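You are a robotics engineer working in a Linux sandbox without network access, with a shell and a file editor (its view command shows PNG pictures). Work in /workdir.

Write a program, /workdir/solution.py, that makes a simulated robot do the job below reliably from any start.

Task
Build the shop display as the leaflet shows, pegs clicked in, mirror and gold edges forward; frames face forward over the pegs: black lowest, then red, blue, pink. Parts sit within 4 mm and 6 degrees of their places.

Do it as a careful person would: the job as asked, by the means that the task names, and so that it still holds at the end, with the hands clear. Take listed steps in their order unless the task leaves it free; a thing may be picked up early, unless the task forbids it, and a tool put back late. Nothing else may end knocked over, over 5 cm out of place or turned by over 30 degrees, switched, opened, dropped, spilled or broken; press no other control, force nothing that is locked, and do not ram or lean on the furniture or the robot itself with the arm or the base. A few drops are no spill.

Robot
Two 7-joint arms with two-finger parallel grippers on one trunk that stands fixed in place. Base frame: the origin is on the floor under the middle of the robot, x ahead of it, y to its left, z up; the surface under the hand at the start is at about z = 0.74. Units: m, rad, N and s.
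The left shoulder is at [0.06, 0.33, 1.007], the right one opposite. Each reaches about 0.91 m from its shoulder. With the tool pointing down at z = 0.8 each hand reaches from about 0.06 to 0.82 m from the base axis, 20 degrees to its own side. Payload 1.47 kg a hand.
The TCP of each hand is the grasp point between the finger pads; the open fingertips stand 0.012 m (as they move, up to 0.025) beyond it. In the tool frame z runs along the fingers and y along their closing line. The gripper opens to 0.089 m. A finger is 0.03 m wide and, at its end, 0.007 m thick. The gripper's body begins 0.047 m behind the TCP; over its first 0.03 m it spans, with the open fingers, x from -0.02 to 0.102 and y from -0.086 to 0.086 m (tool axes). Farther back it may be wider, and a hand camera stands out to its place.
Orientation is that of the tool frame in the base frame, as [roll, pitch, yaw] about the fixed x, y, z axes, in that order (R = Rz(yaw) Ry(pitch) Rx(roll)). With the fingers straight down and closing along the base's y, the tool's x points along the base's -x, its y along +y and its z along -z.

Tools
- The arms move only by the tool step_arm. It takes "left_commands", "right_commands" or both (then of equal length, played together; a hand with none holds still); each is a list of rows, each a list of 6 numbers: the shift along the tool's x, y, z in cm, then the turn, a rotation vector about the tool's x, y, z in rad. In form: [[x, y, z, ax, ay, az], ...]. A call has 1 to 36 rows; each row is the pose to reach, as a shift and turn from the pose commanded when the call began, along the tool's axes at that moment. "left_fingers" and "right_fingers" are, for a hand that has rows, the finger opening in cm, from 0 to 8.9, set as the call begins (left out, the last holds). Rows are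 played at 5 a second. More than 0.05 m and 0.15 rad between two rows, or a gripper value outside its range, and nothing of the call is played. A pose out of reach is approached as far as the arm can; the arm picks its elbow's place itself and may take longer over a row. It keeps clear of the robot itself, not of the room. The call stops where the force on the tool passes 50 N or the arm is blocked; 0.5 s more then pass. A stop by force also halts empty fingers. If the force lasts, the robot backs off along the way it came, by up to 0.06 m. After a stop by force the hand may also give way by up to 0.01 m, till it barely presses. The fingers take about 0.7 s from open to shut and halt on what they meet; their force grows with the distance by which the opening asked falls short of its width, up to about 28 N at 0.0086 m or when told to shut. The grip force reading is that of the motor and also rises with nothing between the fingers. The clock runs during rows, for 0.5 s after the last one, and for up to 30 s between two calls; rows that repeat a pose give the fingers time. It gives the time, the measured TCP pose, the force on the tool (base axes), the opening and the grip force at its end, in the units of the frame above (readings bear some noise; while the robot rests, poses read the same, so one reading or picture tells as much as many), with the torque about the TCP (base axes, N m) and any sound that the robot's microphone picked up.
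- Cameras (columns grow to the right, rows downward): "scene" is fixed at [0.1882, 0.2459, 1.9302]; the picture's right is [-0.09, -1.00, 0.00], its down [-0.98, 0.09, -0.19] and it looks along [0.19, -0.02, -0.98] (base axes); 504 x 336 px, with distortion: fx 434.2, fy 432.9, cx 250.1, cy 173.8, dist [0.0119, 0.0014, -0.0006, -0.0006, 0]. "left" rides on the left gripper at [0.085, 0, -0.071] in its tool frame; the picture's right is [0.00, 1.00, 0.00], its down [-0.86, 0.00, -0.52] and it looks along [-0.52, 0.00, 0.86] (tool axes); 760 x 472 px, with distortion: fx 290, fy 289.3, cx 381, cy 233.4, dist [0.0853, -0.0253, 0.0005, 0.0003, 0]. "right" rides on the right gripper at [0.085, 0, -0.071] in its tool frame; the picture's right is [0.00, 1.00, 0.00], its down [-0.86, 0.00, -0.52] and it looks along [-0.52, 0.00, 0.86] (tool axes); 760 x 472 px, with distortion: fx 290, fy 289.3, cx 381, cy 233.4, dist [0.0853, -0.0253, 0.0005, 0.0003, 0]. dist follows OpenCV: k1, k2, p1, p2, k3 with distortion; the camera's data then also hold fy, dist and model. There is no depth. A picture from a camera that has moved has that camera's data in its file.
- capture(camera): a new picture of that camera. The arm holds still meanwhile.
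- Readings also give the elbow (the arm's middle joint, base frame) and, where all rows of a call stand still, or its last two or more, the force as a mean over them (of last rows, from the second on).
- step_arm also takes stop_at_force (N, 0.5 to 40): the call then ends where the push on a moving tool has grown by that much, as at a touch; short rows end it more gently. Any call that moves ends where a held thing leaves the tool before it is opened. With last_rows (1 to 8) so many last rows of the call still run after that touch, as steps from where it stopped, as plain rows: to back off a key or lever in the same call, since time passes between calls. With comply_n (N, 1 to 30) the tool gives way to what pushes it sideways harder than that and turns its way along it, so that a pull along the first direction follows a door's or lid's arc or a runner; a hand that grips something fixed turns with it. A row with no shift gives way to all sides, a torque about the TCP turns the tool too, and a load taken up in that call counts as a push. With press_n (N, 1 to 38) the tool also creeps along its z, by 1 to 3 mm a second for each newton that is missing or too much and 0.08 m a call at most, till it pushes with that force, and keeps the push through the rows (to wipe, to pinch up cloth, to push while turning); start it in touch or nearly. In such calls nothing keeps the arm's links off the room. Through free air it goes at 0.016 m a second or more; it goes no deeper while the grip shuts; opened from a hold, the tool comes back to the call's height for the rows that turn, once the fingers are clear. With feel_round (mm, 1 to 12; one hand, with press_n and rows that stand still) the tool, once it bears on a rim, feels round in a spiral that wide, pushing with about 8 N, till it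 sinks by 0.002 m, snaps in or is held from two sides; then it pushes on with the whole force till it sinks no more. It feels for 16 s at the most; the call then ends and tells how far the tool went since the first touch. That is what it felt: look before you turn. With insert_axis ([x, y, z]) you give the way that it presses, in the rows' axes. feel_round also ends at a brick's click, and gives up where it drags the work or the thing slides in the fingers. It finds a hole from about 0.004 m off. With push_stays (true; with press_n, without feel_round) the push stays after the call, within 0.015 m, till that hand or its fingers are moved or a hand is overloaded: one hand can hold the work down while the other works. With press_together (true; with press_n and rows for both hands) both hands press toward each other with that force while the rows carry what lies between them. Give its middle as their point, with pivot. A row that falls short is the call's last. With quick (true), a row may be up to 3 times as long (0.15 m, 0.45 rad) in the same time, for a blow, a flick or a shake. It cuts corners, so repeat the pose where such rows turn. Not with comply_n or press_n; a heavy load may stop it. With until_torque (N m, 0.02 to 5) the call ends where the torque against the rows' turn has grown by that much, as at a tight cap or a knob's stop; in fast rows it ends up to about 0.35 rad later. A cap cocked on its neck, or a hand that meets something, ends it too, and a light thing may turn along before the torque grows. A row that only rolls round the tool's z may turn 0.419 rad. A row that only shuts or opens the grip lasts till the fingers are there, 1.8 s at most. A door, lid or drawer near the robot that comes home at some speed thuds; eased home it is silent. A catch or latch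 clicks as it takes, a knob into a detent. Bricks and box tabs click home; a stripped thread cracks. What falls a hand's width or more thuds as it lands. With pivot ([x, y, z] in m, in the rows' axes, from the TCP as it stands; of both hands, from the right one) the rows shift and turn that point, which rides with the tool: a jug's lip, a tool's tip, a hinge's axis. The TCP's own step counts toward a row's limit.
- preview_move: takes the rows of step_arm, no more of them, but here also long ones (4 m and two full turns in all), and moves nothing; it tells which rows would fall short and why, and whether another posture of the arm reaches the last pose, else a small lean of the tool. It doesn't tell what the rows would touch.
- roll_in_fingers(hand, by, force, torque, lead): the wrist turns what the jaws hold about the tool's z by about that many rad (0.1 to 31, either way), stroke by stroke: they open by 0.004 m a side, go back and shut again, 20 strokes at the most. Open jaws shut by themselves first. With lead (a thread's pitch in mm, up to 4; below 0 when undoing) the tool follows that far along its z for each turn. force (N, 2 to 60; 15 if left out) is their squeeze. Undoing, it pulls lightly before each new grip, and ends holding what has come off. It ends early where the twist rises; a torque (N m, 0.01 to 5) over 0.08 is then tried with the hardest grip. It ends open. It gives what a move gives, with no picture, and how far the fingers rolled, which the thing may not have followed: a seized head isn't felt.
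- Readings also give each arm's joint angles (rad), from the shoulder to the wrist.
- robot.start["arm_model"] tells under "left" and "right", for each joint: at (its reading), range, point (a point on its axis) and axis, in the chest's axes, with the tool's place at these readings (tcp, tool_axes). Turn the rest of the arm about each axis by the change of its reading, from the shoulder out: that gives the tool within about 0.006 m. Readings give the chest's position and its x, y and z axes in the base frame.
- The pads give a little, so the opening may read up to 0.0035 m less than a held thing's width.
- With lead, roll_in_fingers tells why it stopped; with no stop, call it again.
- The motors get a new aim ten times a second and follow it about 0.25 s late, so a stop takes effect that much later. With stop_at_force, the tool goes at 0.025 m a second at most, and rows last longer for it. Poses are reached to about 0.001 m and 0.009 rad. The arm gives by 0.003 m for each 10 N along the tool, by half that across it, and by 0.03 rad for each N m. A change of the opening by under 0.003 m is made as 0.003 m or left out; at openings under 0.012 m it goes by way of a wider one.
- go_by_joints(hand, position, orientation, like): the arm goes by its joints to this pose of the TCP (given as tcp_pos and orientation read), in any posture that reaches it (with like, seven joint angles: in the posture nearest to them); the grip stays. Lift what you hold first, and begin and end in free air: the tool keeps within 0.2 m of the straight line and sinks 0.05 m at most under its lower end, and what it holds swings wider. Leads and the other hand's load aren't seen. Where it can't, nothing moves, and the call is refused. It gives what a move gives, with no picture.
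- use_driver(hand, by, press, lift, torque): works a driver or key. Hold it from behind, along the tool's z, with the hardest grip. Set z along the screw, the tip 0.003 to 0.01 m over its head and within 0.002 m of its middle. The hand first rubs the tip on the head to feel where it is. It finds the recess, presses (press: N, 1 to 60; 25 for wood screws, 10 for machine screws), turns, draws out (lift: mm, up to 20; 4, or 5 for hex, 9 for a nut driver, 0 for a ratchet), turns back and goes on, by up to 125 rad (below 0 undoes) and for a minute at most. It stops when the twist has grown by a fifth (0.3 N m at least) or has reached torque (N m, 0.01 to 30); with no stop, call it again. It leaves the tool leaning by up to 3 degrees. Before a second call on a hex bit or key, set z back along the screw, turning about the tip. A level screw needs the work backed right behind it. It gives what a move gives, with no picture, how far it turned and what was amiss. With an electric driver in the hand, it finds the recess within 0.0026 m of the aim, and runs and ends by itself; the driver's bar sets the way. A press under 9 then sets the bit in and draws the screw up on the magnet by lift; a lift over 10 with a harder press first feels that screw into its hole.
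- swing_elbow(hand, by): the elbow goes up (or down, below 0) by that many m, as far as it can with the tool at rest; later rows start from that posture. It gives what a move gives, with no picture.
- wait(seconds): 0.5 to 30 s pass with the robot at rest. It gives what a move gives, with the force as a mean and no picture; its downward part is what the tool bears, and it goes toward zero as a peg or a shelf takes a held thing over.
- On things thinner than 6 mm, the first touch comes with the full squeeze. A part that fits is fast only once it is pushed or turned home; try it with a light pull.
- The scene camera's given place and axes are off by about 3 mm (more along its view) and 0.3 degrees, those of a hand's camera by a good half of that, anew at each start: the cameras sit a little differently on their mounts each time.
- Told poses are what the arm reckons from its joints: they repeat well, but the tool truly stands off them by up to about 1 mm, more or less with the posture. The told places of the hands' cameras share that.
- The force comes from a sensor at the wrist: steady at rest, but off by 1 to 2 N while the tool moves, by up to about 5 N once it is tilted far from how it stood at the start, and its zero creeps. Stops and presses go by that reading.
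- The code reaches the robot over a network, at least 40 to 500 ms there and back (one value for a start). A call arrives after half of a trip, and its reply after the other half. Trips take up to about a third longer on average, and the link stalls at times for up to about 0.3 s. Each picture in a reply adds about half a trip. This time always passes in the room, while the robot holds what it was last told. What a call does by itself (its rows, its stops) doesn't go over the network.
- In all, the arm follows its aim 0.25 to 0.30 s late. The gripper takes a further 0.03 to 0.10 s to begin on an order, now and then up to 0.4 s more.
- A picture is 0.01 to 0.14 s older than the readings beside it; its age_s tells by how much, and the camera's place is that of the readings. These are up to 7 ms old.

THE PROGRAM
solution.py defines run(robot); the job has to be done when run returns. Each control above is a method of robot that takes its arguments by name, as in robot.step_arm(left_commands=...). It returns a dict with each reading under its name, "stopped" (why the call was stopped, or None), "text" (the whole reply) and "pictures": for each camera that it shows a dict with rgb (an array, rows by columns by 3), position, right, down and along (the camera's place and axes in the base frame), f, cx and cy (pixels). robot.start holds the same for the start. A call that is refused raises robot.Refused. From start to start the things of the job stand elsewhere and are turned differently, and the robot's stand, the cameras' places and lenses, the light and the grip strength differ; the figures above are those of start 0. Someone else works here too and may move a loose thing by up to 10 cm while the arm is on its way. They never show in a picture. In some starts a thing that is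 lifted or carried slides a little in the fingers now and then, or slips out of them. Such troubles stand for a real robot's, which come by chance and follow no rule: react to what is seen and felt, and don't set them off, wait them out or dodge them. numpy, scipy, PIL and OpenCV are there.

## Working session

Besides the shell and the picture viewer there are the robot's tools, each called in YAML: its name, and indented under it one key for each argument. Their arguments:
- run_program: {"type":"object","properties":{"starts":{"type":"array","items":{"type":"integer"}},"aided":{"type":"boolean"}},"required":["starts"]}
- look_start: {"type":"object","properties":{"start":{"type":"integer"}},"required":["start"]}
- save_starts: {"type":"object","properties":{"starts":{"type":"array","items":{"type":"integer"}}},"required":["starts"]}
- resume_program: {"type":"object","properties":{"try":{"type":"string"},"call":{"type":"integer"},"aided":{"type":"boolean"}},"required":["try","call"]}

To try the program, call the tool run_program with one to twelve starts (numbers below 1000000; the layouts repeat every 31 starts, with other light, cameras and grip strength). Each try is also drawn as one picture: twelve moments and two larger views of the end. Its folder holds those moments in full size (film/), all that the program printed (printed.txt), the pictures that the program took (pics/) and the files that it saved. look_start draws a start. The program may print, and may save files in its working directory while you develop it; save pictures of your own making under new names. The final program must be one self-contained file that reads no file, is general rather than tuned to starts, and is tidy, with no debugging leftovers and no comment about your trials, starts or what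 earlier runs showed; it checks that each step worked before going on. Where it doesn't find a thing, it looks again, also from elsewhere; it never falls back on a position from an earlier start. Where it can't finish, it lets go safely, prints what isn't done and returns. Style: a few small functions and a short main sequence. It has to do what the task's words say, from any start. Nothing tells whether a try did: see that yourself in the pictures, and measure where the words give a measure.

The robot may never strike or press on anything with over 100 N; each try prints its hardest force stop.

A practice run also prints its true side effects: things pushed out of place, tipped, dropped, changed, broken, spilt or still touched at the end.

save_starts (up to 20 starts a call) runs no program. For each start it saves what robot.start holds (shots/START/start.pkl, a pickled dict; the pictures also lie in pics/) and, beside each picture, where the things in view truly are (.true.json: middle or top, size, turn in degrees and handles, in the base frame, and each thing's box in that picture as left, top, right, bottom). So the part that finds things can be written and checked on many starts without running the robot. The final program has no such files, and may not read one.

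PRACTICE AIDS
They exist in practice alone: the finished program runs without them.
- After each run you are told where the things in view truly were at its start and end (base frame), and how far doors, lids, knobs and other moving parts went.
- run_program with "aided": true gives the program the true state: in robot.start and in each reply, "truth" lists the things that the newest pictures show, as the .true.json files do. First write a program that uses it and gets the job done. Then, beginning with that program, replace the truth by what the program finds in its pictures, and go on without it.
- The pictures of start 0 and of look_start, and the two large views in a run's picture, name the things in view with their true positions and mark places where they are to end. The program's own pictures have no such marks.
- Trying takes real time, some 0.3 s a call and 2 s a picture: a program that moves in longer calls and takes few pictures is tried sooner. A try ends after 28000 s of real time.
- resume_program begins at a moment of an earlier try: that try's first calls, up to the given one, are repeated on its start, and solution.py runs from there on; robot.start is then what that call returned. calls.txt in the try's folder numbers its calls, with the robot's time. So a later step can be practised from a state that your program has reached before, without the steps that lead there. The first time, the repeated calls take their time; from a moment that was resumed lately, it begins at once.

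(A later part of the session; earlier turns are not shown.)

```bash
cd /workdir && ls && cat dev/build.sh && wc -l src/* && diff -r src src_032 | head -300
```

```text
__pycache__
data.py
dev
dv.py
geo.py
mont.py
ortho.py
pics
runs
shots
solution.py
src
src_020
src_021
src_024
src_025
src_027
src_029
src_030
src_031
src_031a
src_032
start0
sub.py
truth.py
view
#!/bin/bash
# build.sh [limit]  -> dev build ; build.sh final -> final build
cd /workdir
if [ "$1" = final ]; then cat src/*.py > solution.py; else
{ cat src/*.py; echo; echo "_LIMIT, _ONLY, _DROPS = ${1:-2500}, [$2], [$3]"; echo "_WRAP = '$(cat dev/wrap.txt)'"; cat dev/trace.py; } > solution.py; fi
python -m py_compile solution.py && wc -l solution.py
   224 src/a_geometry.py
   349 src/b_vision.py
   293 src/c_arms.py
   210 src/d_parts.py
   388 src/e_bench.py
   248 src/f_plans.py
   308 src/g_skills.py
   192 src/h_run.py
  2212 total
diff -r src/b_vision.py src_032/b_vision.py
7c7
<     'table': [((120, 135, 165, 178), (0.15, 0.27, 0.6, 0.7), (0.15, 0.25, 2, 2))],
---
>     'table': [((125, 140, 158, 167), (0.15, 0.27, 0.6, 0.7), (0.15, 0.25, 2, 2))],
28c28
<     """A picture freed of its distortion and colour cast, with the pose of its camera and the robot's boxes at that time."""
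---
>     """A picture freed of its distortion, with the pose of its camera and the robot's boxes at that time."""
30,31c30,31
<     def __init__(self, picture, camera, robot_boxes, gains):
<         self.camera, self.robot_boxes, self.gains, self.known = camera, robot_boxes, gains, {}
---
>     def __init__(self, picture, camera, robot_boxes, gain):
>         self.camera, self.robot_boxes, self.gain, self.known = camera, robot_boxes, gain, {}
34,35c34
<         balanced = cv2.transform(np.ascontiguousarray(picture['rgb'], np.uint8), np.diag(gains / gains[1]))
<         whole = cv2.cvtColor(balanced, cv2.COLOR_RGB2RGBA)
---
>         whole = np.dstack([picture['rgb'], np.full(picture['rgb'].shape[:2], 255)]).astype(np.uint8)
53c52
<                                    np.interp(level, saturation, ramp), np.interp(level * self.gains[1], brightness, ramp)])
---
>                                    np.interp(level, saturation, ramp), np.interp(level * self.gain, brightness, ramp)])
291,298d289
< 
< 
< def colour_gains(pictures):
<     """The factors on red, green and blue that take out a camera's brightness and its warm or cold cast, going by the green top."""
<     red, green, blue = np.concatenate([picture['rgb'][::4, ::4].reshape(-1, 3) for picture in pictures]).T.astype(float)
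<     top = (green > 1.35 * red) & (green > blue) & (green > 50)
<     coldness = np.median(blue[top] / green[top]) / 0.8
<     return (160 / np.percentile(green[top], 75)) ** 0.8 * coldness ** np.array([0.5, 0, -0.9])
diff -r src/c_arms.py src_032/c_arms.py
107c107
<         self.aim, self.idle, self.gains, self.held, self.grip, self.clicks = self.pose, self.load, np.ones(3), None, None, 0
---
>         self.aim, self.idle, self.gain, self.held, self.grip, self.clicks = self.pose, self.load, 1, None, None, 0
269c269
<         return View(picture, tool @ self.mount, joined([moved(gripper(self.width)[:-1], tool), *in_the_way]), self.gains)
---
>         return View(picture, tool @ self.mount, joined([moved(gripper(self.width)[:-1], tool), *in_the_way]), self.gain)
272,274c272,275
<         """Takes the camera's colours from the green top and its true mount from the open fingers."""
<         self.gains = colour_gains(pictures)
<         self.mount = calibrated(self.mount, [View(picture, self.mount, joined([]), self.gains) for picture in pictures], self.width)
---
>         """Takes the camera's brightness from the green top and its true mount from the open fingers."""
>         red, green, blue = np.concatenate([picture['rgb'][::4, ::4].reshape(-1, 3) for picture in pictures]).T.astype(float)
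>         self.gain = (160 / np.percentile(green[(green > 1.35 * red) & (green > 1.05 * blue) & (green > 50)], 75)) ** 0.8
>         self.mount = calibrated(self.mount, [View(picture, self.mount, joined([]), self.gain) for picture in pictures], self.width)
diff -r src/d_parts.py src_032/d_parts.py
180,182d179
<     def on_rails(self):
<         return self.kind.shape is SHELF and not self.fallen
< 
diff -r src/e_bench.py src_032/e_bench.py
170c170
<     bench.outline, bench.things = bench_outline(views), []
---
>     bench.outline = bench_outline(views)
177,178c177,178
<     groups, best = {}, {}
<     for enough in (0.6, 0.6, 0.5, SEEN, -1):
---
>     groups = {}
>     for enough in (0.6, 0.5, SEEN, -1):
180c180
<             name, places = group[0][0].name, [pose(np.multiply(at, MM)) for _, at in group]
---
>             places = [pose(np.multiply(at, MM)) for _, at in group]
183d182
<             found = best[name] = max(found, best.get(name, found), key=lambda each: each.worth)
186c185
<                 groups[name], bench.things = things[0], bench.things + things
---
>                 groups[group[0][0].name], bench.things = things[0], bench.things + things
362,378d360
< def pin_down(bench, thing, views, radius, wrong):
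<     """Searches the views for a lost thing and makes sure of it from nearby. Tells whether it is found."""
<     shape, others = bench.sighted(thing)
<     for _ in range(2):
<         guess = search_round(bench, thing, views, radius, wrong)
<         if guess.share < 0.6 * SEEN:
<             break
<         near = look_round(bench, place(guess.pose, shape.corners), 0.15 + shape.size / 2)
<         found = fit(shape, near, others, guess.pose, level_play(shape)) if thing is bench.plinth else measure(bench, thing, guess.pose, near)
<         if found.share > 1.2 * SEEN:
<             bench.note(thing, found.pose)
<             return True
<         views = views + near
<         wrong += [place(guess.pose, shape.centre)] * bool(found.share < 0.6 * SEEN)
<     return False
< 
< 
380,381c362,363
<     """Looks for a lost thing round its last place, and then all over the bench."""
<     ground, wrong = np.r_[thing.centre()[:2], TABLE + 0.02] + SIGNS * (0.05, 0.05, 0), []
---
>     """Looks for a lost thing round its last place, then all over the bench, and makes sure of it from nearby."""
>     (shape, others), wrong = bench.sighted(thing), []
383,386c365,376
<         with contextlib.suppress(Trouble):
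<             views = overview(bench) if radius > 1 else look_round(bench, ground, 0.2 + radius * 0.7)
<             if pin_down(bench, thing, views, radius, wrong):
<                 return
---
>         ground = np.r_[thing.centre()[:2], TABLE + 0.02] + SIGNS * (0.05, 0.05, 0)
>         views = overview(bench) if radius > 1 else look_round(bench, ground, 0.2 + radius * 0.7)
>         for _ in range(2):
>             guess = search_round(bench, thing, views, radius, wrong)
>             if guess.share < 0.6 * SEEN:
>                 break
>             near = look_round(bench, place(guess.pose, shape.corners), 0.15 + shape.size / 2)
>             found = fit(shape, near, others, guess.pose, level_play(shape)) if thing is bench.plinth else measure(bench, thing, guess.pose, near)
>             if found.share > 1.2 * SEEN:
>                 return bench.note(thing, found.pose)
>             views = views + near
>             wrong += [place(guess.pose, shape.centre)] * bool(found.share < 0.6 * SEEN)
diff -r src/f_plans.py src_032/f_plans.py
171,172c171,172
<     costs = overlaps + 10 * length(shifts) + (15 if thing.on_rails() else -15) * np.abs(shifts @ thing.pose[:3, 0]) + RANDOM.random(len(shifts))
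<     lying = thing.pose if thing.on_rails() else levelled(thing.kind.shape, thing.pose, thing.kind.resting[thing.kind.nearest_rest(thing.pose)])
---
>     costs = overlaps + 10 * length(shifts) + (-15 if thing.fallen else 15) * np.abs(shifts @ thing.pose[:3, 0]) + RANDOM.random(len(shifts))
>     lying = levelled(thing.kind.shape, thing.pose, thing.kind.resting[thing.kind.nearest_rest(thing.pose)]) if thing.fallen else thing.pose
179c179
<     """A hand, a pose of its shut fingertips and a shift, to draw a shelf along its rails or to push a part from behind; or None."""
---
>     """A hand, a pose of its shut fingertips and a shift, to push a fallen part from behind or to draw another by its top; or None."""
182,184c182
<         if thing.on_rails():
<             tools = fingertips_at(np.tile(np.r_[thing.centre()[:2], points[:, 2].max()], (count // 4, 1)))
<         else:
---
>         if thing.fallen:
188a187,188
>         else:
>             tools = fingertips_at(np.tile(np.r_[thing.centre()[:2], points[:, 2].max()], (count // 4, 1)))
diff -r src/g_skills.py src_032/g_skills.py
139,143c139,143
<     """How far a thing is from a pose, as a share of what is let pass. Height counts less for what only stands on a shelf."""
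<     shape, poses, pushed = thing.kind.shape, where @ thing.kind.twins, bool(thing.kind.push)
<     apart = length(place(thing.pose - poses, shape.centre) * (1, 1, 1 if pushed else 0.5))
<     angles = math.acos(min(1, thing.pose[:3, 2] @ where[:3, 2])) / 3 if shape is PEG else offset(thing.pose, poses)[1]
<     proud = place(thing.pose - poses, shape.corners)[..., 2].max(1) * pushed
---
>     """How far a thing is from a pose, as a share of what is let pass."""
>     shape, poses = thing.kind.shape, where @ thing.kind.twins
>     apart, angles = offset(thing.pose, poses, shape.centre)
>     angles = math.acos(min(1, thing.pose[:3, 2] @ where[:3, 2])) / 3 if shape is PEG else angles
>     proud = place(thing.pose - poses, shape.corners)[..., 2].max(1) * bool(thing.kind.push)
302c302
<             if arm.creep([raised(tool, -0.005) if thing.on_rails() else tool], 0.002, 3):
---
>             if arm.creep([tool if thing.fallen else raised(tool, -0.005)], 0.002, 3):
diff -r src/h_run.py src_032/h_run.py
94c94
<     for remedy in sorted((unblock, drag, lift_out) if thing.on_rails() else (unblock, lift_out, drag), key=thing.remedies.count):
---
>     for remedy in sorted((unblock, lift_out, drag) if thing.fallen else (unblock, drag, lift_out), key=thing.remedies.count):
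174,177c174
<     views = overview(bench)
<     survey(bench, views)
<     if any(thing.lost for thing in bench.things):
<         survey(bench, views + overview(bench))
---
>     survey(bench, overview(bench))
```

```bash
cd /workdir && cat src/g_skills.py src/h_run.py
```

```text
# ---------------------------------------------------------------- picking, handing over and seating

def close_on(arm, thing, grasp):
    """Shuts the fingers on a thing, which the pads draw to their middle."""
    arm.set_fingers(0)
    if arm.width < 2 * MM if grasp['made_up'] else abs(arm.width - grasp['width']) > 2.5 * MM + thing.kind.wobble * 0.08:
        raise Trouble(f'the fingers missed the {thing.kind.name}')
    meant = inverse(grasp['tool'])
    error = place(inverse(arm.pose) @ thing.pose, grasp['at']) - place(meant, grasp['at'])
    arm.held, arm.grip = thing, pose(error * (1, 0, 1)) @ meant


def let_go(arm, away=None):
    """Opens the fingers a little and draws the hand back."""
    arm.held = None
    arm.set_fingers(arm.width + RELEASE)
    arm.shift(HOVER * (way_out(arm.aim) if away is None else away), 0.012)


def take_hold(bench, thing, hold):
    """Brings the open fingers round a thing and shuts them, looking on the way whether it is still there."""
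    arm, grasp = hold.arm, hold.grasp

    def goal(back=0):
        tool = thing.pose @ grasp['entry']
        return pose(back * way_out(tool)) @ tool

    def look_again(tolerance, enough):
        planned, view = goal(), bench.look(arm)
        track(bench, thing, [view], enough=enough)
        if thing.lost or np.greater(offset(goal(), planned, 0.02 * Z), (tolerance, 25 * tolerance)).any():
            raise Trouble(f'the {thing.kind.name} is not where it was')
        return view

    shun(bench, thing, hold)
    bench.travel(arm, goal(HOVER), grasp['opening'])
    view = look_again(0.014, SEEN)
    for other in bench.loose():
        if other is not thing and not other.lost and clearance(moved(grasp['taking'], thing.pose)[None], other.boxes())[0] < 0.015:
            track(bench, other, [view])
    if np.isinf(hold_costs([arm], raised(thing.pose, 0.7 * MM)[None], grasp[None], True, bench.boxes(thing))):
        raise Trouble(f'there is no room round the {thing.kind.name}')
    try:
        arm.creep([goal(HOVER), goal()], 0.005, 6)
        if thing.kind.shape is not PEG:
            look_again(0.006, 0.7 * SEEN)
        if offset(arm.pose, goal())[0] > 1.5 * MM:
            arm.creep([goal()], 0.003, 6)
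        if offset(arm.pose, goal())[0] > 3 * MM:
            raise Trouble(f'the fingers met something at the {thing.kind.name}')
        close_on(arm, thing, grasp)
    except Trouble:
        thing.lost = True
        arm.set_fingers(grasp['opening'])
        arm.shift(HOVER * way_out(arm.aim))
        raise


def shun(bench, owner, hold):
    """Makes a hold that is being tried at a thing or a seat, and those like it, dearer for the next time."""
    apart, angle = offset(owner.kind.grasps['entry'], hold.grasp['entry'])
    owner.shunned[bench.arms.index(hold.arm)] += 2.5 * np.exp(-apart / 0.02 - angle / 0.5)


def pick(bench, thing, hold):
    take_hold(bench, thing, hold)
    thing.fallen, thing.origin, thing.shunned = False, thing.pose, 0 * thing.shunned
    hold.arm.shift(0.04 * Z, 0.008)


def reach_in(giver, taker, grasp):
    """Moves the taker's open fingers round the held thing. Where they come near the giver's, it goes by touching them."""
    thing, goal = giver.held, giver.held.pose @ grasp['tool']
    gap = clearance(moved(fingers(grasp['opening']), goal)[None], moved(fingers(giver.width), giver.pose))[0]
    if not taker.creep([goal @ pose(-0.03 * Z), goal @ pose(-0.006 * Z)], 0.005, 5):
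        if gap < 3 * MM and taker.creep([goal @ pose((gap + 0.005) * Z)], 0.0015, 3):
            thing.pose = pose(np.clip((inverse(goal) @ taker.pose)[2, 3] - gap, -5 * MM, 5 * MM) * goal[:3, 2]) @ thing.pose
        taker.creep([thing.pose @ grasp['tool']], 0.003, 8)
    return offset(taker.pose, thing.pose @ grasp['tool'])[0] < 2.5 * MM


def take_over(bench, giver, hold):
    """Brings the other hand round the held thing, going by its own camera, and shuts it."""
    thing, taker, grasp, play = giver.held, hold.arm, hold.grasp, Play(1.5 * MM, 0.02, 1.5 * MM, 0.02)
    track_held(bench, giver, aside=False)
    bench.travel(taker, thing.pose @ grasp['tool'] @ pose(-0.035 * Z), grasp['opening'])
    giver.set_fingers(0)
    found = refit(thing.kind.shape, [bench.look(taker)], bench.boxes(thing), [thing.pose], play, replace(play, shift=4 * MM, lift=4 * MM))
    thing.pose = found.pose if found.share > SEEN else thing.pose
    if reach_in(giver, taker, grasp):
        with contextlib.suppress(Trouble):
            close_on(taker, thing, grasp)
    if not taker.held:
        taker.set_fingers(grasp['opening'])
        taker.shift(-0.04 * taker.aim[:3, 2])
        giver.set_fingers(0)


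def hand_over(bench, plan):
    giver, taker = plan.first.arm, plan.second.arm
    bench.travel(giver, plan.meeting @ inverse(giver.grip))
    for _ in range(3):
        take_over(bench, giver, plan.second)
        if taker.held:
            let_go(giver, -giver.aim[:3, 2])
            return taker.set_fingers(0)
    raise Trouble(f'the {giver.held.kind.name} could not be handed over')


def put_down(bench, arm, spot):
    thing = arm.held
    bench.travel(arm, raised(spot, 0.035) @ inverse(arm.grip))
    track_held(bench, arm)
    goal = spot @ inverse(arm.grip)
    arm.creep([raised(goal, 0.03), raised(goal, 0.008)], 0.005, 3)
    arm.creep([raised(goal, -0.5 * MM)], 0.002, 3)
    if (arm.pose - goal)[2, 3] > 0.008:
        arm.shift(0.03 * Z)
        track_held(bench, arm, True)
        raise Trouble(f'something is in the way of putting the {thing.kind.name} down')
    let_go(arm)
    thing.pose = settled(bench, thing, thing.pose)
    track(bench, thing, [bench.look(arm)])


def seat_pose(bench, seat, views):
    """Where a seat is, going by the whole display and then by the parts that bear it."""
    track(bench, bench.plinth, views, 0.004)
    if bench.plinth.lost:
        track(bench, bench.plinth, views, 0.05)
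    others, play = bench.boxes(*(each.thing for each in seat.on)), Play(0.4 * MM, 0.002, 0.2 * MM, 0.0005)
    found = fit(shape_of(*seat.on), views, others, bench.plinth.pose, play, pivot=seat.at[:3, 3])
    return (found.pose if found.share > SEEN else bench.plinth.pose) @ seat.at


def misfit(thing, where):
    """How far a thing is from a pose, as a share of what is let pass. Height counts less for what only stands on a shelf."""
    shape, poses, pushed = thing.kind.shape, where @ thing.kind.twins, bool(thing.kind.push)
    apart = length(place(thing.pose - poses, shape.centre) * (1, 1, 1 if pushed else 0.5))
    angles = math.acos(min(1, thing.pose[:3, 2] @ where[:3, 2])) / 3 if shape is PEG else offset(thing.pose, poses)[1]
    proud = place(thing.pose - poses, shape.corners)[..., 2].max(1) * pushed
    return np.maximum(np.maximum(apart, 0.85 * proud) / (3.2 * MM), angles / 0.08).min()


def touch_down(arm, home, clear, beyond=1.5 * MM):
    """Comes down on a pose from so far above it till the load touches something, and tells how far above the pose that is."""
    over = raised(home, clear)
    arm.creep([raised(arm.pose, max(0, (over - arm.pose)[2, 3])), over, over, raised(home, -beyond)], 0.0013, 3.5)
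    return (arm.pose - home)[2, 3]


def work_in(arm, kind, home, step):
    """Lowers a part to its home pose, and tells whether it gets there. From the rim it is tried to each side, and then felt in."""
    def height():
        return (arm.pose - home)[2, 3] / MM

    def sinks(aside):
        touch_down(arm, pose(aside) @ home, (min(height(), kind.depth) + 2.5) * MM)
        if kind.push and not kind.drop and 1.2 < height() < min(kind.depth - 0.7, 6.6):
            arm.bear(0.7 * kind.push, 2)
            arm.bear(1, 1)
        return height() < min(0.55 * kind.depth, 6.6)

    if not sinks(np.zeros(3)) and kind.push:
        along = unit(np.cross(Z, arm.pose[:3, 1]))
        along *= step * math.copysign(1, np.cross((arm.load - arm.idle)[1], Z) @ along)
        if not any(sinks(side * along) for side in ((0, 1, -1) if kind.sidestep else (1, -1, 0))):
            arm.feel_round(kind.push)
    return height() < 3


def find_hole(arm, kind, home, along, step):
    """Touches the shelf beside the hole with the peg, and tells whether the peg then sinks below that at the hole.

    The peg is tried a step to the camera's side. If it touches early, it hangs farther down the line of sight, and the step is longer.
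    """
    early = touch_down(arm, pose(0.009 * along) @ home, (arm.pose - home)[2, 3], 0.006) - kind.depth * MM
    home = pose(early * Z + (step + 0.65 * early) * unit(arm.pose[:3, 0] * (1, 1, 0))) @ home
    if touch_down(arm, home, (kind.depth + 2.5) * MM) > 2.8 * MM:
        arm.feel_round(kind.push)
    return -MM < (arm.pose - home)[2, 3] < 2.8 * MM


def insert(bench, arm, seat, twin):
    """Brings the held part into its seat, looking again at each stage, and lets go once it is seen or felt to be in."""
    thing, kind, where = arm.held, seat.kind, bench.plinth.pose @ seat.at

    def goal(above, ahead=0):
        return where @ pose(np.array([0, -ahead, above + kind.drop]) * MM) @ twin @ inverse(arm.grip)

    def look_again(aside=None):
        nonlocal where
        where = seat_pose(bench, seat, track_held(bench, arm, aside))
        return misfit(thing, raised(where, kind.drop * MM)) < (1 if kind.push else 0.65 + 0.1 * tried)

    def lower(step):
        if bench.plinth.lost or offset(arm.pose, goal(kind.depth + 26, kind.sidestep))[0] > 0.014:
            return False
        near = goal(kind.depth + 5, kind.sidestep / 4)
        if arm.creep([goal(kind.depth + 20, kind.sidestep), goal(kind.depth + 8, kind.sidestep), near], 0.005, 5):
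            look_again(True)
            return False
        arm.settle()
        look_again(False)
        if bench.plinth.lost or offset(arm.pose, goal(kind.depth + 5))[0] > 0.007:
            return False
        if kind.shape is PEG:
            return find_hole(arm, kind, goal(0), where[:3, 0], step)
        return work_in(arm, kind, goal(0), step) and kind.push and look_again(False) or look_again(True)

    for tried, step in enumerate((1.2, 3.6, -1.2, 2) if kind.shape is PEG else (1.8, 3, 1.3, 2.2, 3.8)):
        bench.travel(arm, goal(kind.depth + 26, kind.sidestep))
        start = arm.aim
        look_again()
        if lower(step * MM):
            let_go(arm)
            thing.pose = raised(thing.pose, -kind.drop * MM)
            return where
        arm.shift((start - arm.aim)[2, 3] * Z, 0.006)
        arm.settle()
        if bench.plinth.lost:
            bench.park(arm)
            seek(bench, bench.plinth)
            where = bench.plinth.pose @ seat.at
    raise Trouble(f'the {kind.name} does not go into its place')


def click_in(arm, top):
    """Presses on the top of a peg with the shut fingertips, harder each time, and tells whether it has clicked."""
    touch, clicks = pose(top + tip_of(0) * Z - arm.aim[:3, 3]) @ arm.aim, arm.clicks
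    arm.play(arm.through([raised(touch, 0.02), raised(touch, 0.02), raised(touch, 0.01)], 0.008), 0)
    arm.settle()
    if arm.creep([raised(touch, 0.006), raised(touch, -0.004)], 0.002, 4):
        start = arm.pose
        for force in (17, 27, 36, 44):
            if arm.clicks == clicks and offset(arm.pose, start)[0] < 3.5 * MM:
                arm.bear(force, 2 if force < 25 else 3)
    arm.play(arm.through([raised(touch, 0.04)], 0.012), 0.03)
    return arm.clicks > clicks


def sits_right(bench, seat, thing, views):
    """Measures a part against its seat."""
    where, shape, others = seat_pose(bench, seat, views), thing.kind.shape, bench.boxes(thing)
    play = Play(2.5 * MM, 5 * MM / shape.size, 2.5 * MM, 2.5 * MM / shape.size)
    found = refit(shape, views, others, [thing.pose], play, replace(play, shift=4 * MM, lift=4 * MM))
    if shape is MIRROR:
        found.pose = glass_side(found.pose, views, others)
    thing.pose, thing.lost = found.pose if found.share > SEEN else thing.pose, found.share < 1.7 * SEEN
    return not bench.plinth.lost and found.share > SEEN and misfit(thing, where) < seat.leeway


def confirm(bench, seat, thing, views):
    """Enters a part in its seat if views of its face show it there. If not, it counts as loose again."""
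    seat.thing = None
    points, distance = place(bench.plinth.pose @ seat.at, thing.kind.shape.corners), 0.15 + thing.kind.shape.size / 2
    if all(abs(unit(view.camera[:3, 3] - thing.centre()) @ thing.pose[:3, :3] @ thing.kind.face) < 0.3 for view in views):
        views = [*views, look_at(bench, points, distance, views)]
    right = sits_right(bench, seat, thing, views) or sits_right(bench, seat, thing, look_round(bench, points, distance))
    seat.leeway, thing.fallen = min(1.05, seat.leeway + 0.15), not right
    if not right:
        raise Trouble(f'the {thing.kind.name} does not sit right')
    bench.enter(seat, thing)


def draw(bench, thing, handles, site):
    """Takes hold of a thing by one of these handles and draws it over the bench to a site."""
    grasps, motion = handles[0].kind.grasps, site @ inverse(settled(bench, thing, thing.pose))
    costs = np.array([pick_costs(bench, handle, bench.boxes(handle)) for handle in handles])
    ends = np.array([motion @ handle.pose for handle in handles])
    costs += hold_costs(bench.arms, ends, grasps, False, bench.boxes(thing, *handles)).swapaxes(0, 1)
    for handle, hand, grasp in cheapest(costs, 1):
        arm = bench.arms[hand]
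        take_hold(bench, handles[handle], Hold(arm, grasps[grasp]))
        start = arm.pose
        arm.creep([motion @ arm.aim], 0.004, 16)
        bench.note(thing, arm.pose @ inverse(start) @ thing.pose)
        let_go(arm)
        track(bench, thing, [bench.look(arm)], 0.02)


def draw_display(bench):
    """Draws the display to its site by a side panel or, while the dish is in the way, slides that aside."""
    spots = dish_spots(bench)
    gaps = clearance(moved(DISH.boxes, spots), swept_plinth(bench, bench.site))
    if gaps[0] < 4 * MM:
        draw(bench, bench.dish, [bench.dish], spots[gaps.argmax()])
    else:
        draw(bench, bench.plinth, [seat.thing for seat in bench.seats[1:3]], bench.site)


def drag(bench, thing):
    """Slides a part with the shut fingertips to where it can be picked. Tells whether there is a way to."""
    plan = plan_drag(bench, thing)
    if plan:
        arm, tool, shift = plan
        bench.travel(arm, pose(HOVER * way_out(tool)) @ tool, 0)
        thing.lost = True
        if not arm.creep([pose(0.008 * way_out(tool)) @ tool], 0.005, 3):
            if arm.creep([raised(tool, -0.005) if thing.on_rails() else tool], 0.002, 3):
                arm.bear(5, 2)
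            start = arm.pose
            arm.creep([pose(shift) @ start], 0.004, 10)
            thing.pose = pose((arm.pose - start)[:3, 3]) @ thing.pose
        arm.play(arm.through([pose(HOVER * way_out(tool)) @ arm.aim], 0.012))
    return bool(plan)


# ---------------------------------------------------------------- the job

def spots_for(bench, arm):
    """Where a hand could put what it holds: back where it came from, on clear spots as it can rest, or else just as it is held."""
    thing, grasp, around = arm.held, np.zeros(1, GRASP), bench.boxes(arm.held)
    grasp['tool'], grasp['leaving'] = inverse(arm.grip), moved(swept_hand(arm.width, arm.width + RELEASE), inverse(arm.grip))
    if thing.origin is not None and np.isfinite(hold_costs([arm], thing.origin[None], grasp, False, around)):
        yield thing.origin
    for resting in (*thing.kind.resting, lowered(thing)):
        fall = np.clip(TABLE + MM - corners(moved(grasp['leaving'][0], resting))[..., 2].min(), 0, 0.012)
        spots = free_spots(bench, thing, raised(resting, fall), around, 200)
        if len(spots):
            awkward = 10 * length(spots[:, :2, 3] - (0.45, 0)) - 50 * clearance(moved(thing.kind.hull, spots), around, 0.07)
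            yield from (spots[spot] for spot, in cheapest(hold_costs([arm], spots, grasp, False, around).ravel() + awkward, 3))


def empty_hands(bench):
    """Puts down whatever a hand still holds; where there is no spot for it, straight below."""
    for arm in (arm for arm in bench.arms if arm.held):
        for spot in itertools.islice(spots_for(bench, arm), 5):
            with contextlib.suppress(Trouble):
                put_down(bench, arm, spot)
            if not arm.held:
                break
        else:
            with contextlib.suppress(Trouble):
                arm.held.lost = arm.held.fallen = True
                arm.creep([lowered(arm.held) @ inverse(arm.grip)], 0.005, 4)
                let_go(arm)


def attempt(step, bench, *arguments):
    """Runs a step. If it goes wrong, tells so and frees the hands."""
    try:
        step(bench, *arguments)
    except Trouble as trouble:
        print(trouble)
        empty_hands(bench)


def find_lost(bench, kind=None):
    """Seeks the plinth and the parts that have gone out of sight; a second time only those of the kind that is needed."""
    for thing in [bench.plinth, *bench.loose()]:
        if thing.lost and (thing is bench.plinth or not thing.missing or bench.loose(kind)[0] is thing):
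            attempt(seek, bench, thing)


def outlook(bench, thing):
    """The seat that a part will go to, the site of the display by then, and what will stand round the part."""
    seat = next(seat for seat in bench.seats if seat.kind is thing.kind and not seat.thing)
    site = bench.plinth.pose if bench.site is None else bench.site
    used = {each.kind for each in bench.seats[:bench.seats.index(seat)]} - {seat.kind}
    gone = [each.thing for each in bench.built()] + [each for each in bench.loose() if each.kind in used]
    return seat, site, joined([bench.boxes(thing, *gone), display_before(bench, seat, site)])


def set_aside(bench, thing, keep_out):
    """Moves a part to a spot from where it can go to its seat later. Tells whether there is a way to."""
    seat, site, later = outlook(bench, thing)
    plan = plan_aside(bench, thing, pick_costs(bench, thing, bench.boxes(thing)), Seating(bench, seat, site, later), joined([later, keep_out]))
    if plan.first:
        pick(bench, thing, plan.first)
        put_down(bench, plan.first.arm, plan.spot)
    return bool(plan.first)


def unblock(bench, thing):
    """Puts aside a neighbour that keeps the hands from a part. Tells whether there is a way to."""
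    def shut_in(*without):
        return np.isinf(pick_costs(bench, thing, bench.boxes(thing, *without))).all()

    neighbours = sorted(bench.loose(), key=lambda other: length(other.centre() - thing.centre()))[1:5]
    keep_out = moved(box('grey', 70, 70, 70), pose(thing.centre()))
    return shut_in() and any(not shut_in(other) and set_aside(bench, other, keep_out) for other in neighbours)


def lift_out(bench, thing):
    """Takes a part by any grasp that fits where it lies, and puts it down in the clear. Tells whether there is a way to."""
    from_above = thing.kind.grasps[(thing.pose @ thing.kind.grasps['entry'])[:, 2, 2] < 0.1]
    grasps = varied(RANDOM.choice(from_above, 12000), thing.kind.shape)
    for hand, _, grasp in cheapest(hold_costs(bench.arms, thing.pose[None], grasps, True, bench.boxes(thing)), 1):
        pick(bench, thing, Hold(bench.arms[hand], grasps[grasp]))
        thing.origin = None
        empty_hands(bench)
        thing.lost = True
        return True
    return False


def dislodge(bench, thing):
    """Frees a part that no plan leads from, by the remedy that has been tried least."""
    for remedy in sorted((unblock, drag, lift_out) if thing.on_rails() else (unblock, lift_out, drag), key=thing.remedies.count):
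        thing.remedies.append(remedy)
        if remedy(bench, thing):
            return
    thing.lost = True
    raise Trouble(f'the hands can not get at the {thing.kind.name}')


def make_room(bench):
    """Puts aside the parts that the display would run into on the way to its site, or would shut in as it grows."""
    way = joined([] if bench.site is None else [swept_plinth(bench, bench.site)])
    for thing in bench.loose():
        if not thing.lost and thing.kind.shape not in (PANEL, MIRROR):
            later = pick_costs(bench, thing, outlook(bench, thing)[2]).min()
            now = pick_costs(bench, thing, bench.boxes(thing)).min() if later > 4 else later
            if math.isinf(now) and math.isinf(later):
                attempt(unblock, bench, thing)
            elif later > now + 4 or clearance(thing.boxes()[None], way)[0] < 0.012:
                attempt(set_aside, bench, thing, way)


def prepare(bench):
    """Makes room for the display and, once its side panels stand, draws it nearer if it is too far away."""
    for _ in range(7):
        find_lost(bench)
        bench.site, before = choose_site(bench), {thing: thing.pose for thing in [bench.plinth, *bench.loose()]}
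        make_room(bench)
        if all(thing.pose is was and (thing.missing or not thing.lost) for thing, was in before.items()):
            if bench.site is None or not bench.seats[2].thing:
                return
            attempt(draw_display, bench)
    bench.site = None


def bring(bench, seat):
    """Takes a part to its seat, or a step nearer to it."""
    things = [thing for thing in bench.loose(seat.kind) if not thing.lost]
    if not things:
        return
    seating = Seating(bench, seat, bench.plinth.pose, bench.boxes(*things))
    plans = ((thing, best_plan(bench, thing, seating)) for thing in sorted(things, key=lambda thing: not thing.fallen))
    thing, plan = next(((thing, plan) for thing, plan in plans if plan.first or thing.fallen and len(thing.remedies) < 5), (things[0], Plan()))
    if not plan.first:
        return dislodge(bench, thing)
    pick(bench, thing, plan.first)
    if plan.spot is not None:
        return put_down(bench, plan.first.arm, plan.spot)
    if plan.second:
        hand_over(bench, plan)
    hold = plan.second or plan.first
    clicks = hold.arm.clicks
    shun(bench, seat, hold)
    where = insert(bench, hold.arm, seat, plan.twin)
    if thing.kind.shape is PEG and (hold.arm.clicks > clicks or click_in(hold.arm, place(where, 21 * MM * Z))):
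        return bench.enter(seat, thing)
    confirm(bench, seat, thing, [bench.look(hold.arm)])
    seat.clicked = thing.kind.shape is not PEG


def fill(bench, seat):
    """Gets a part of the right kind into a seat, in as many goes as that takes."""
    for _ in range(16):
        if not seat.thing and not any(arm.held for arm in bench.arms):
            find_lost(bench, seat.kind)
            attempt(bring, bench, seat)
    if not seat.thing:
        raise Trouble(f'no {seat.kind.name} could be put in its place')


def inspect(bench):
    """Looks the display over, and puts right those of its free parts that have been upset."""
    free = [seat for seat in bench.seats if not any(seat in other.on for other in bench.seats)]
    views = look_round(bench, place(bench.plinth.pose, np.array([seat.at[:3, 3] for seat in free])), 0.3, 3)
    for seat in free:
        attempt(confirm, bench, seat, seat.thing, views)
    for seat in free:
        fill(bench, seat)


def build(bench):
    views = overview(bench)
    survey(bench, views)
    if any(thing.lost for thing in bench.things):
        survey(bench, views + overview(bench))
    for seat in bench.seats[1:]:
        if seat in bench.seats[1:4:2]:
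            prepare(bench)
        fill(bench, seat)
    inspect(bench)


def run(robot):
    cv2.setNumThreads(1)
    bench = Bench(robot)
    attempt(build, bench)
    for arm in bench.arms:
        attempt(Bench.park, bench, arm)
    missing = [seat.kind.name for seat in bench.seats if not (seat.thing and seat.clicked)]
    print('not done: ' + ', '.join(missing) if missing else 'the display is built')
```

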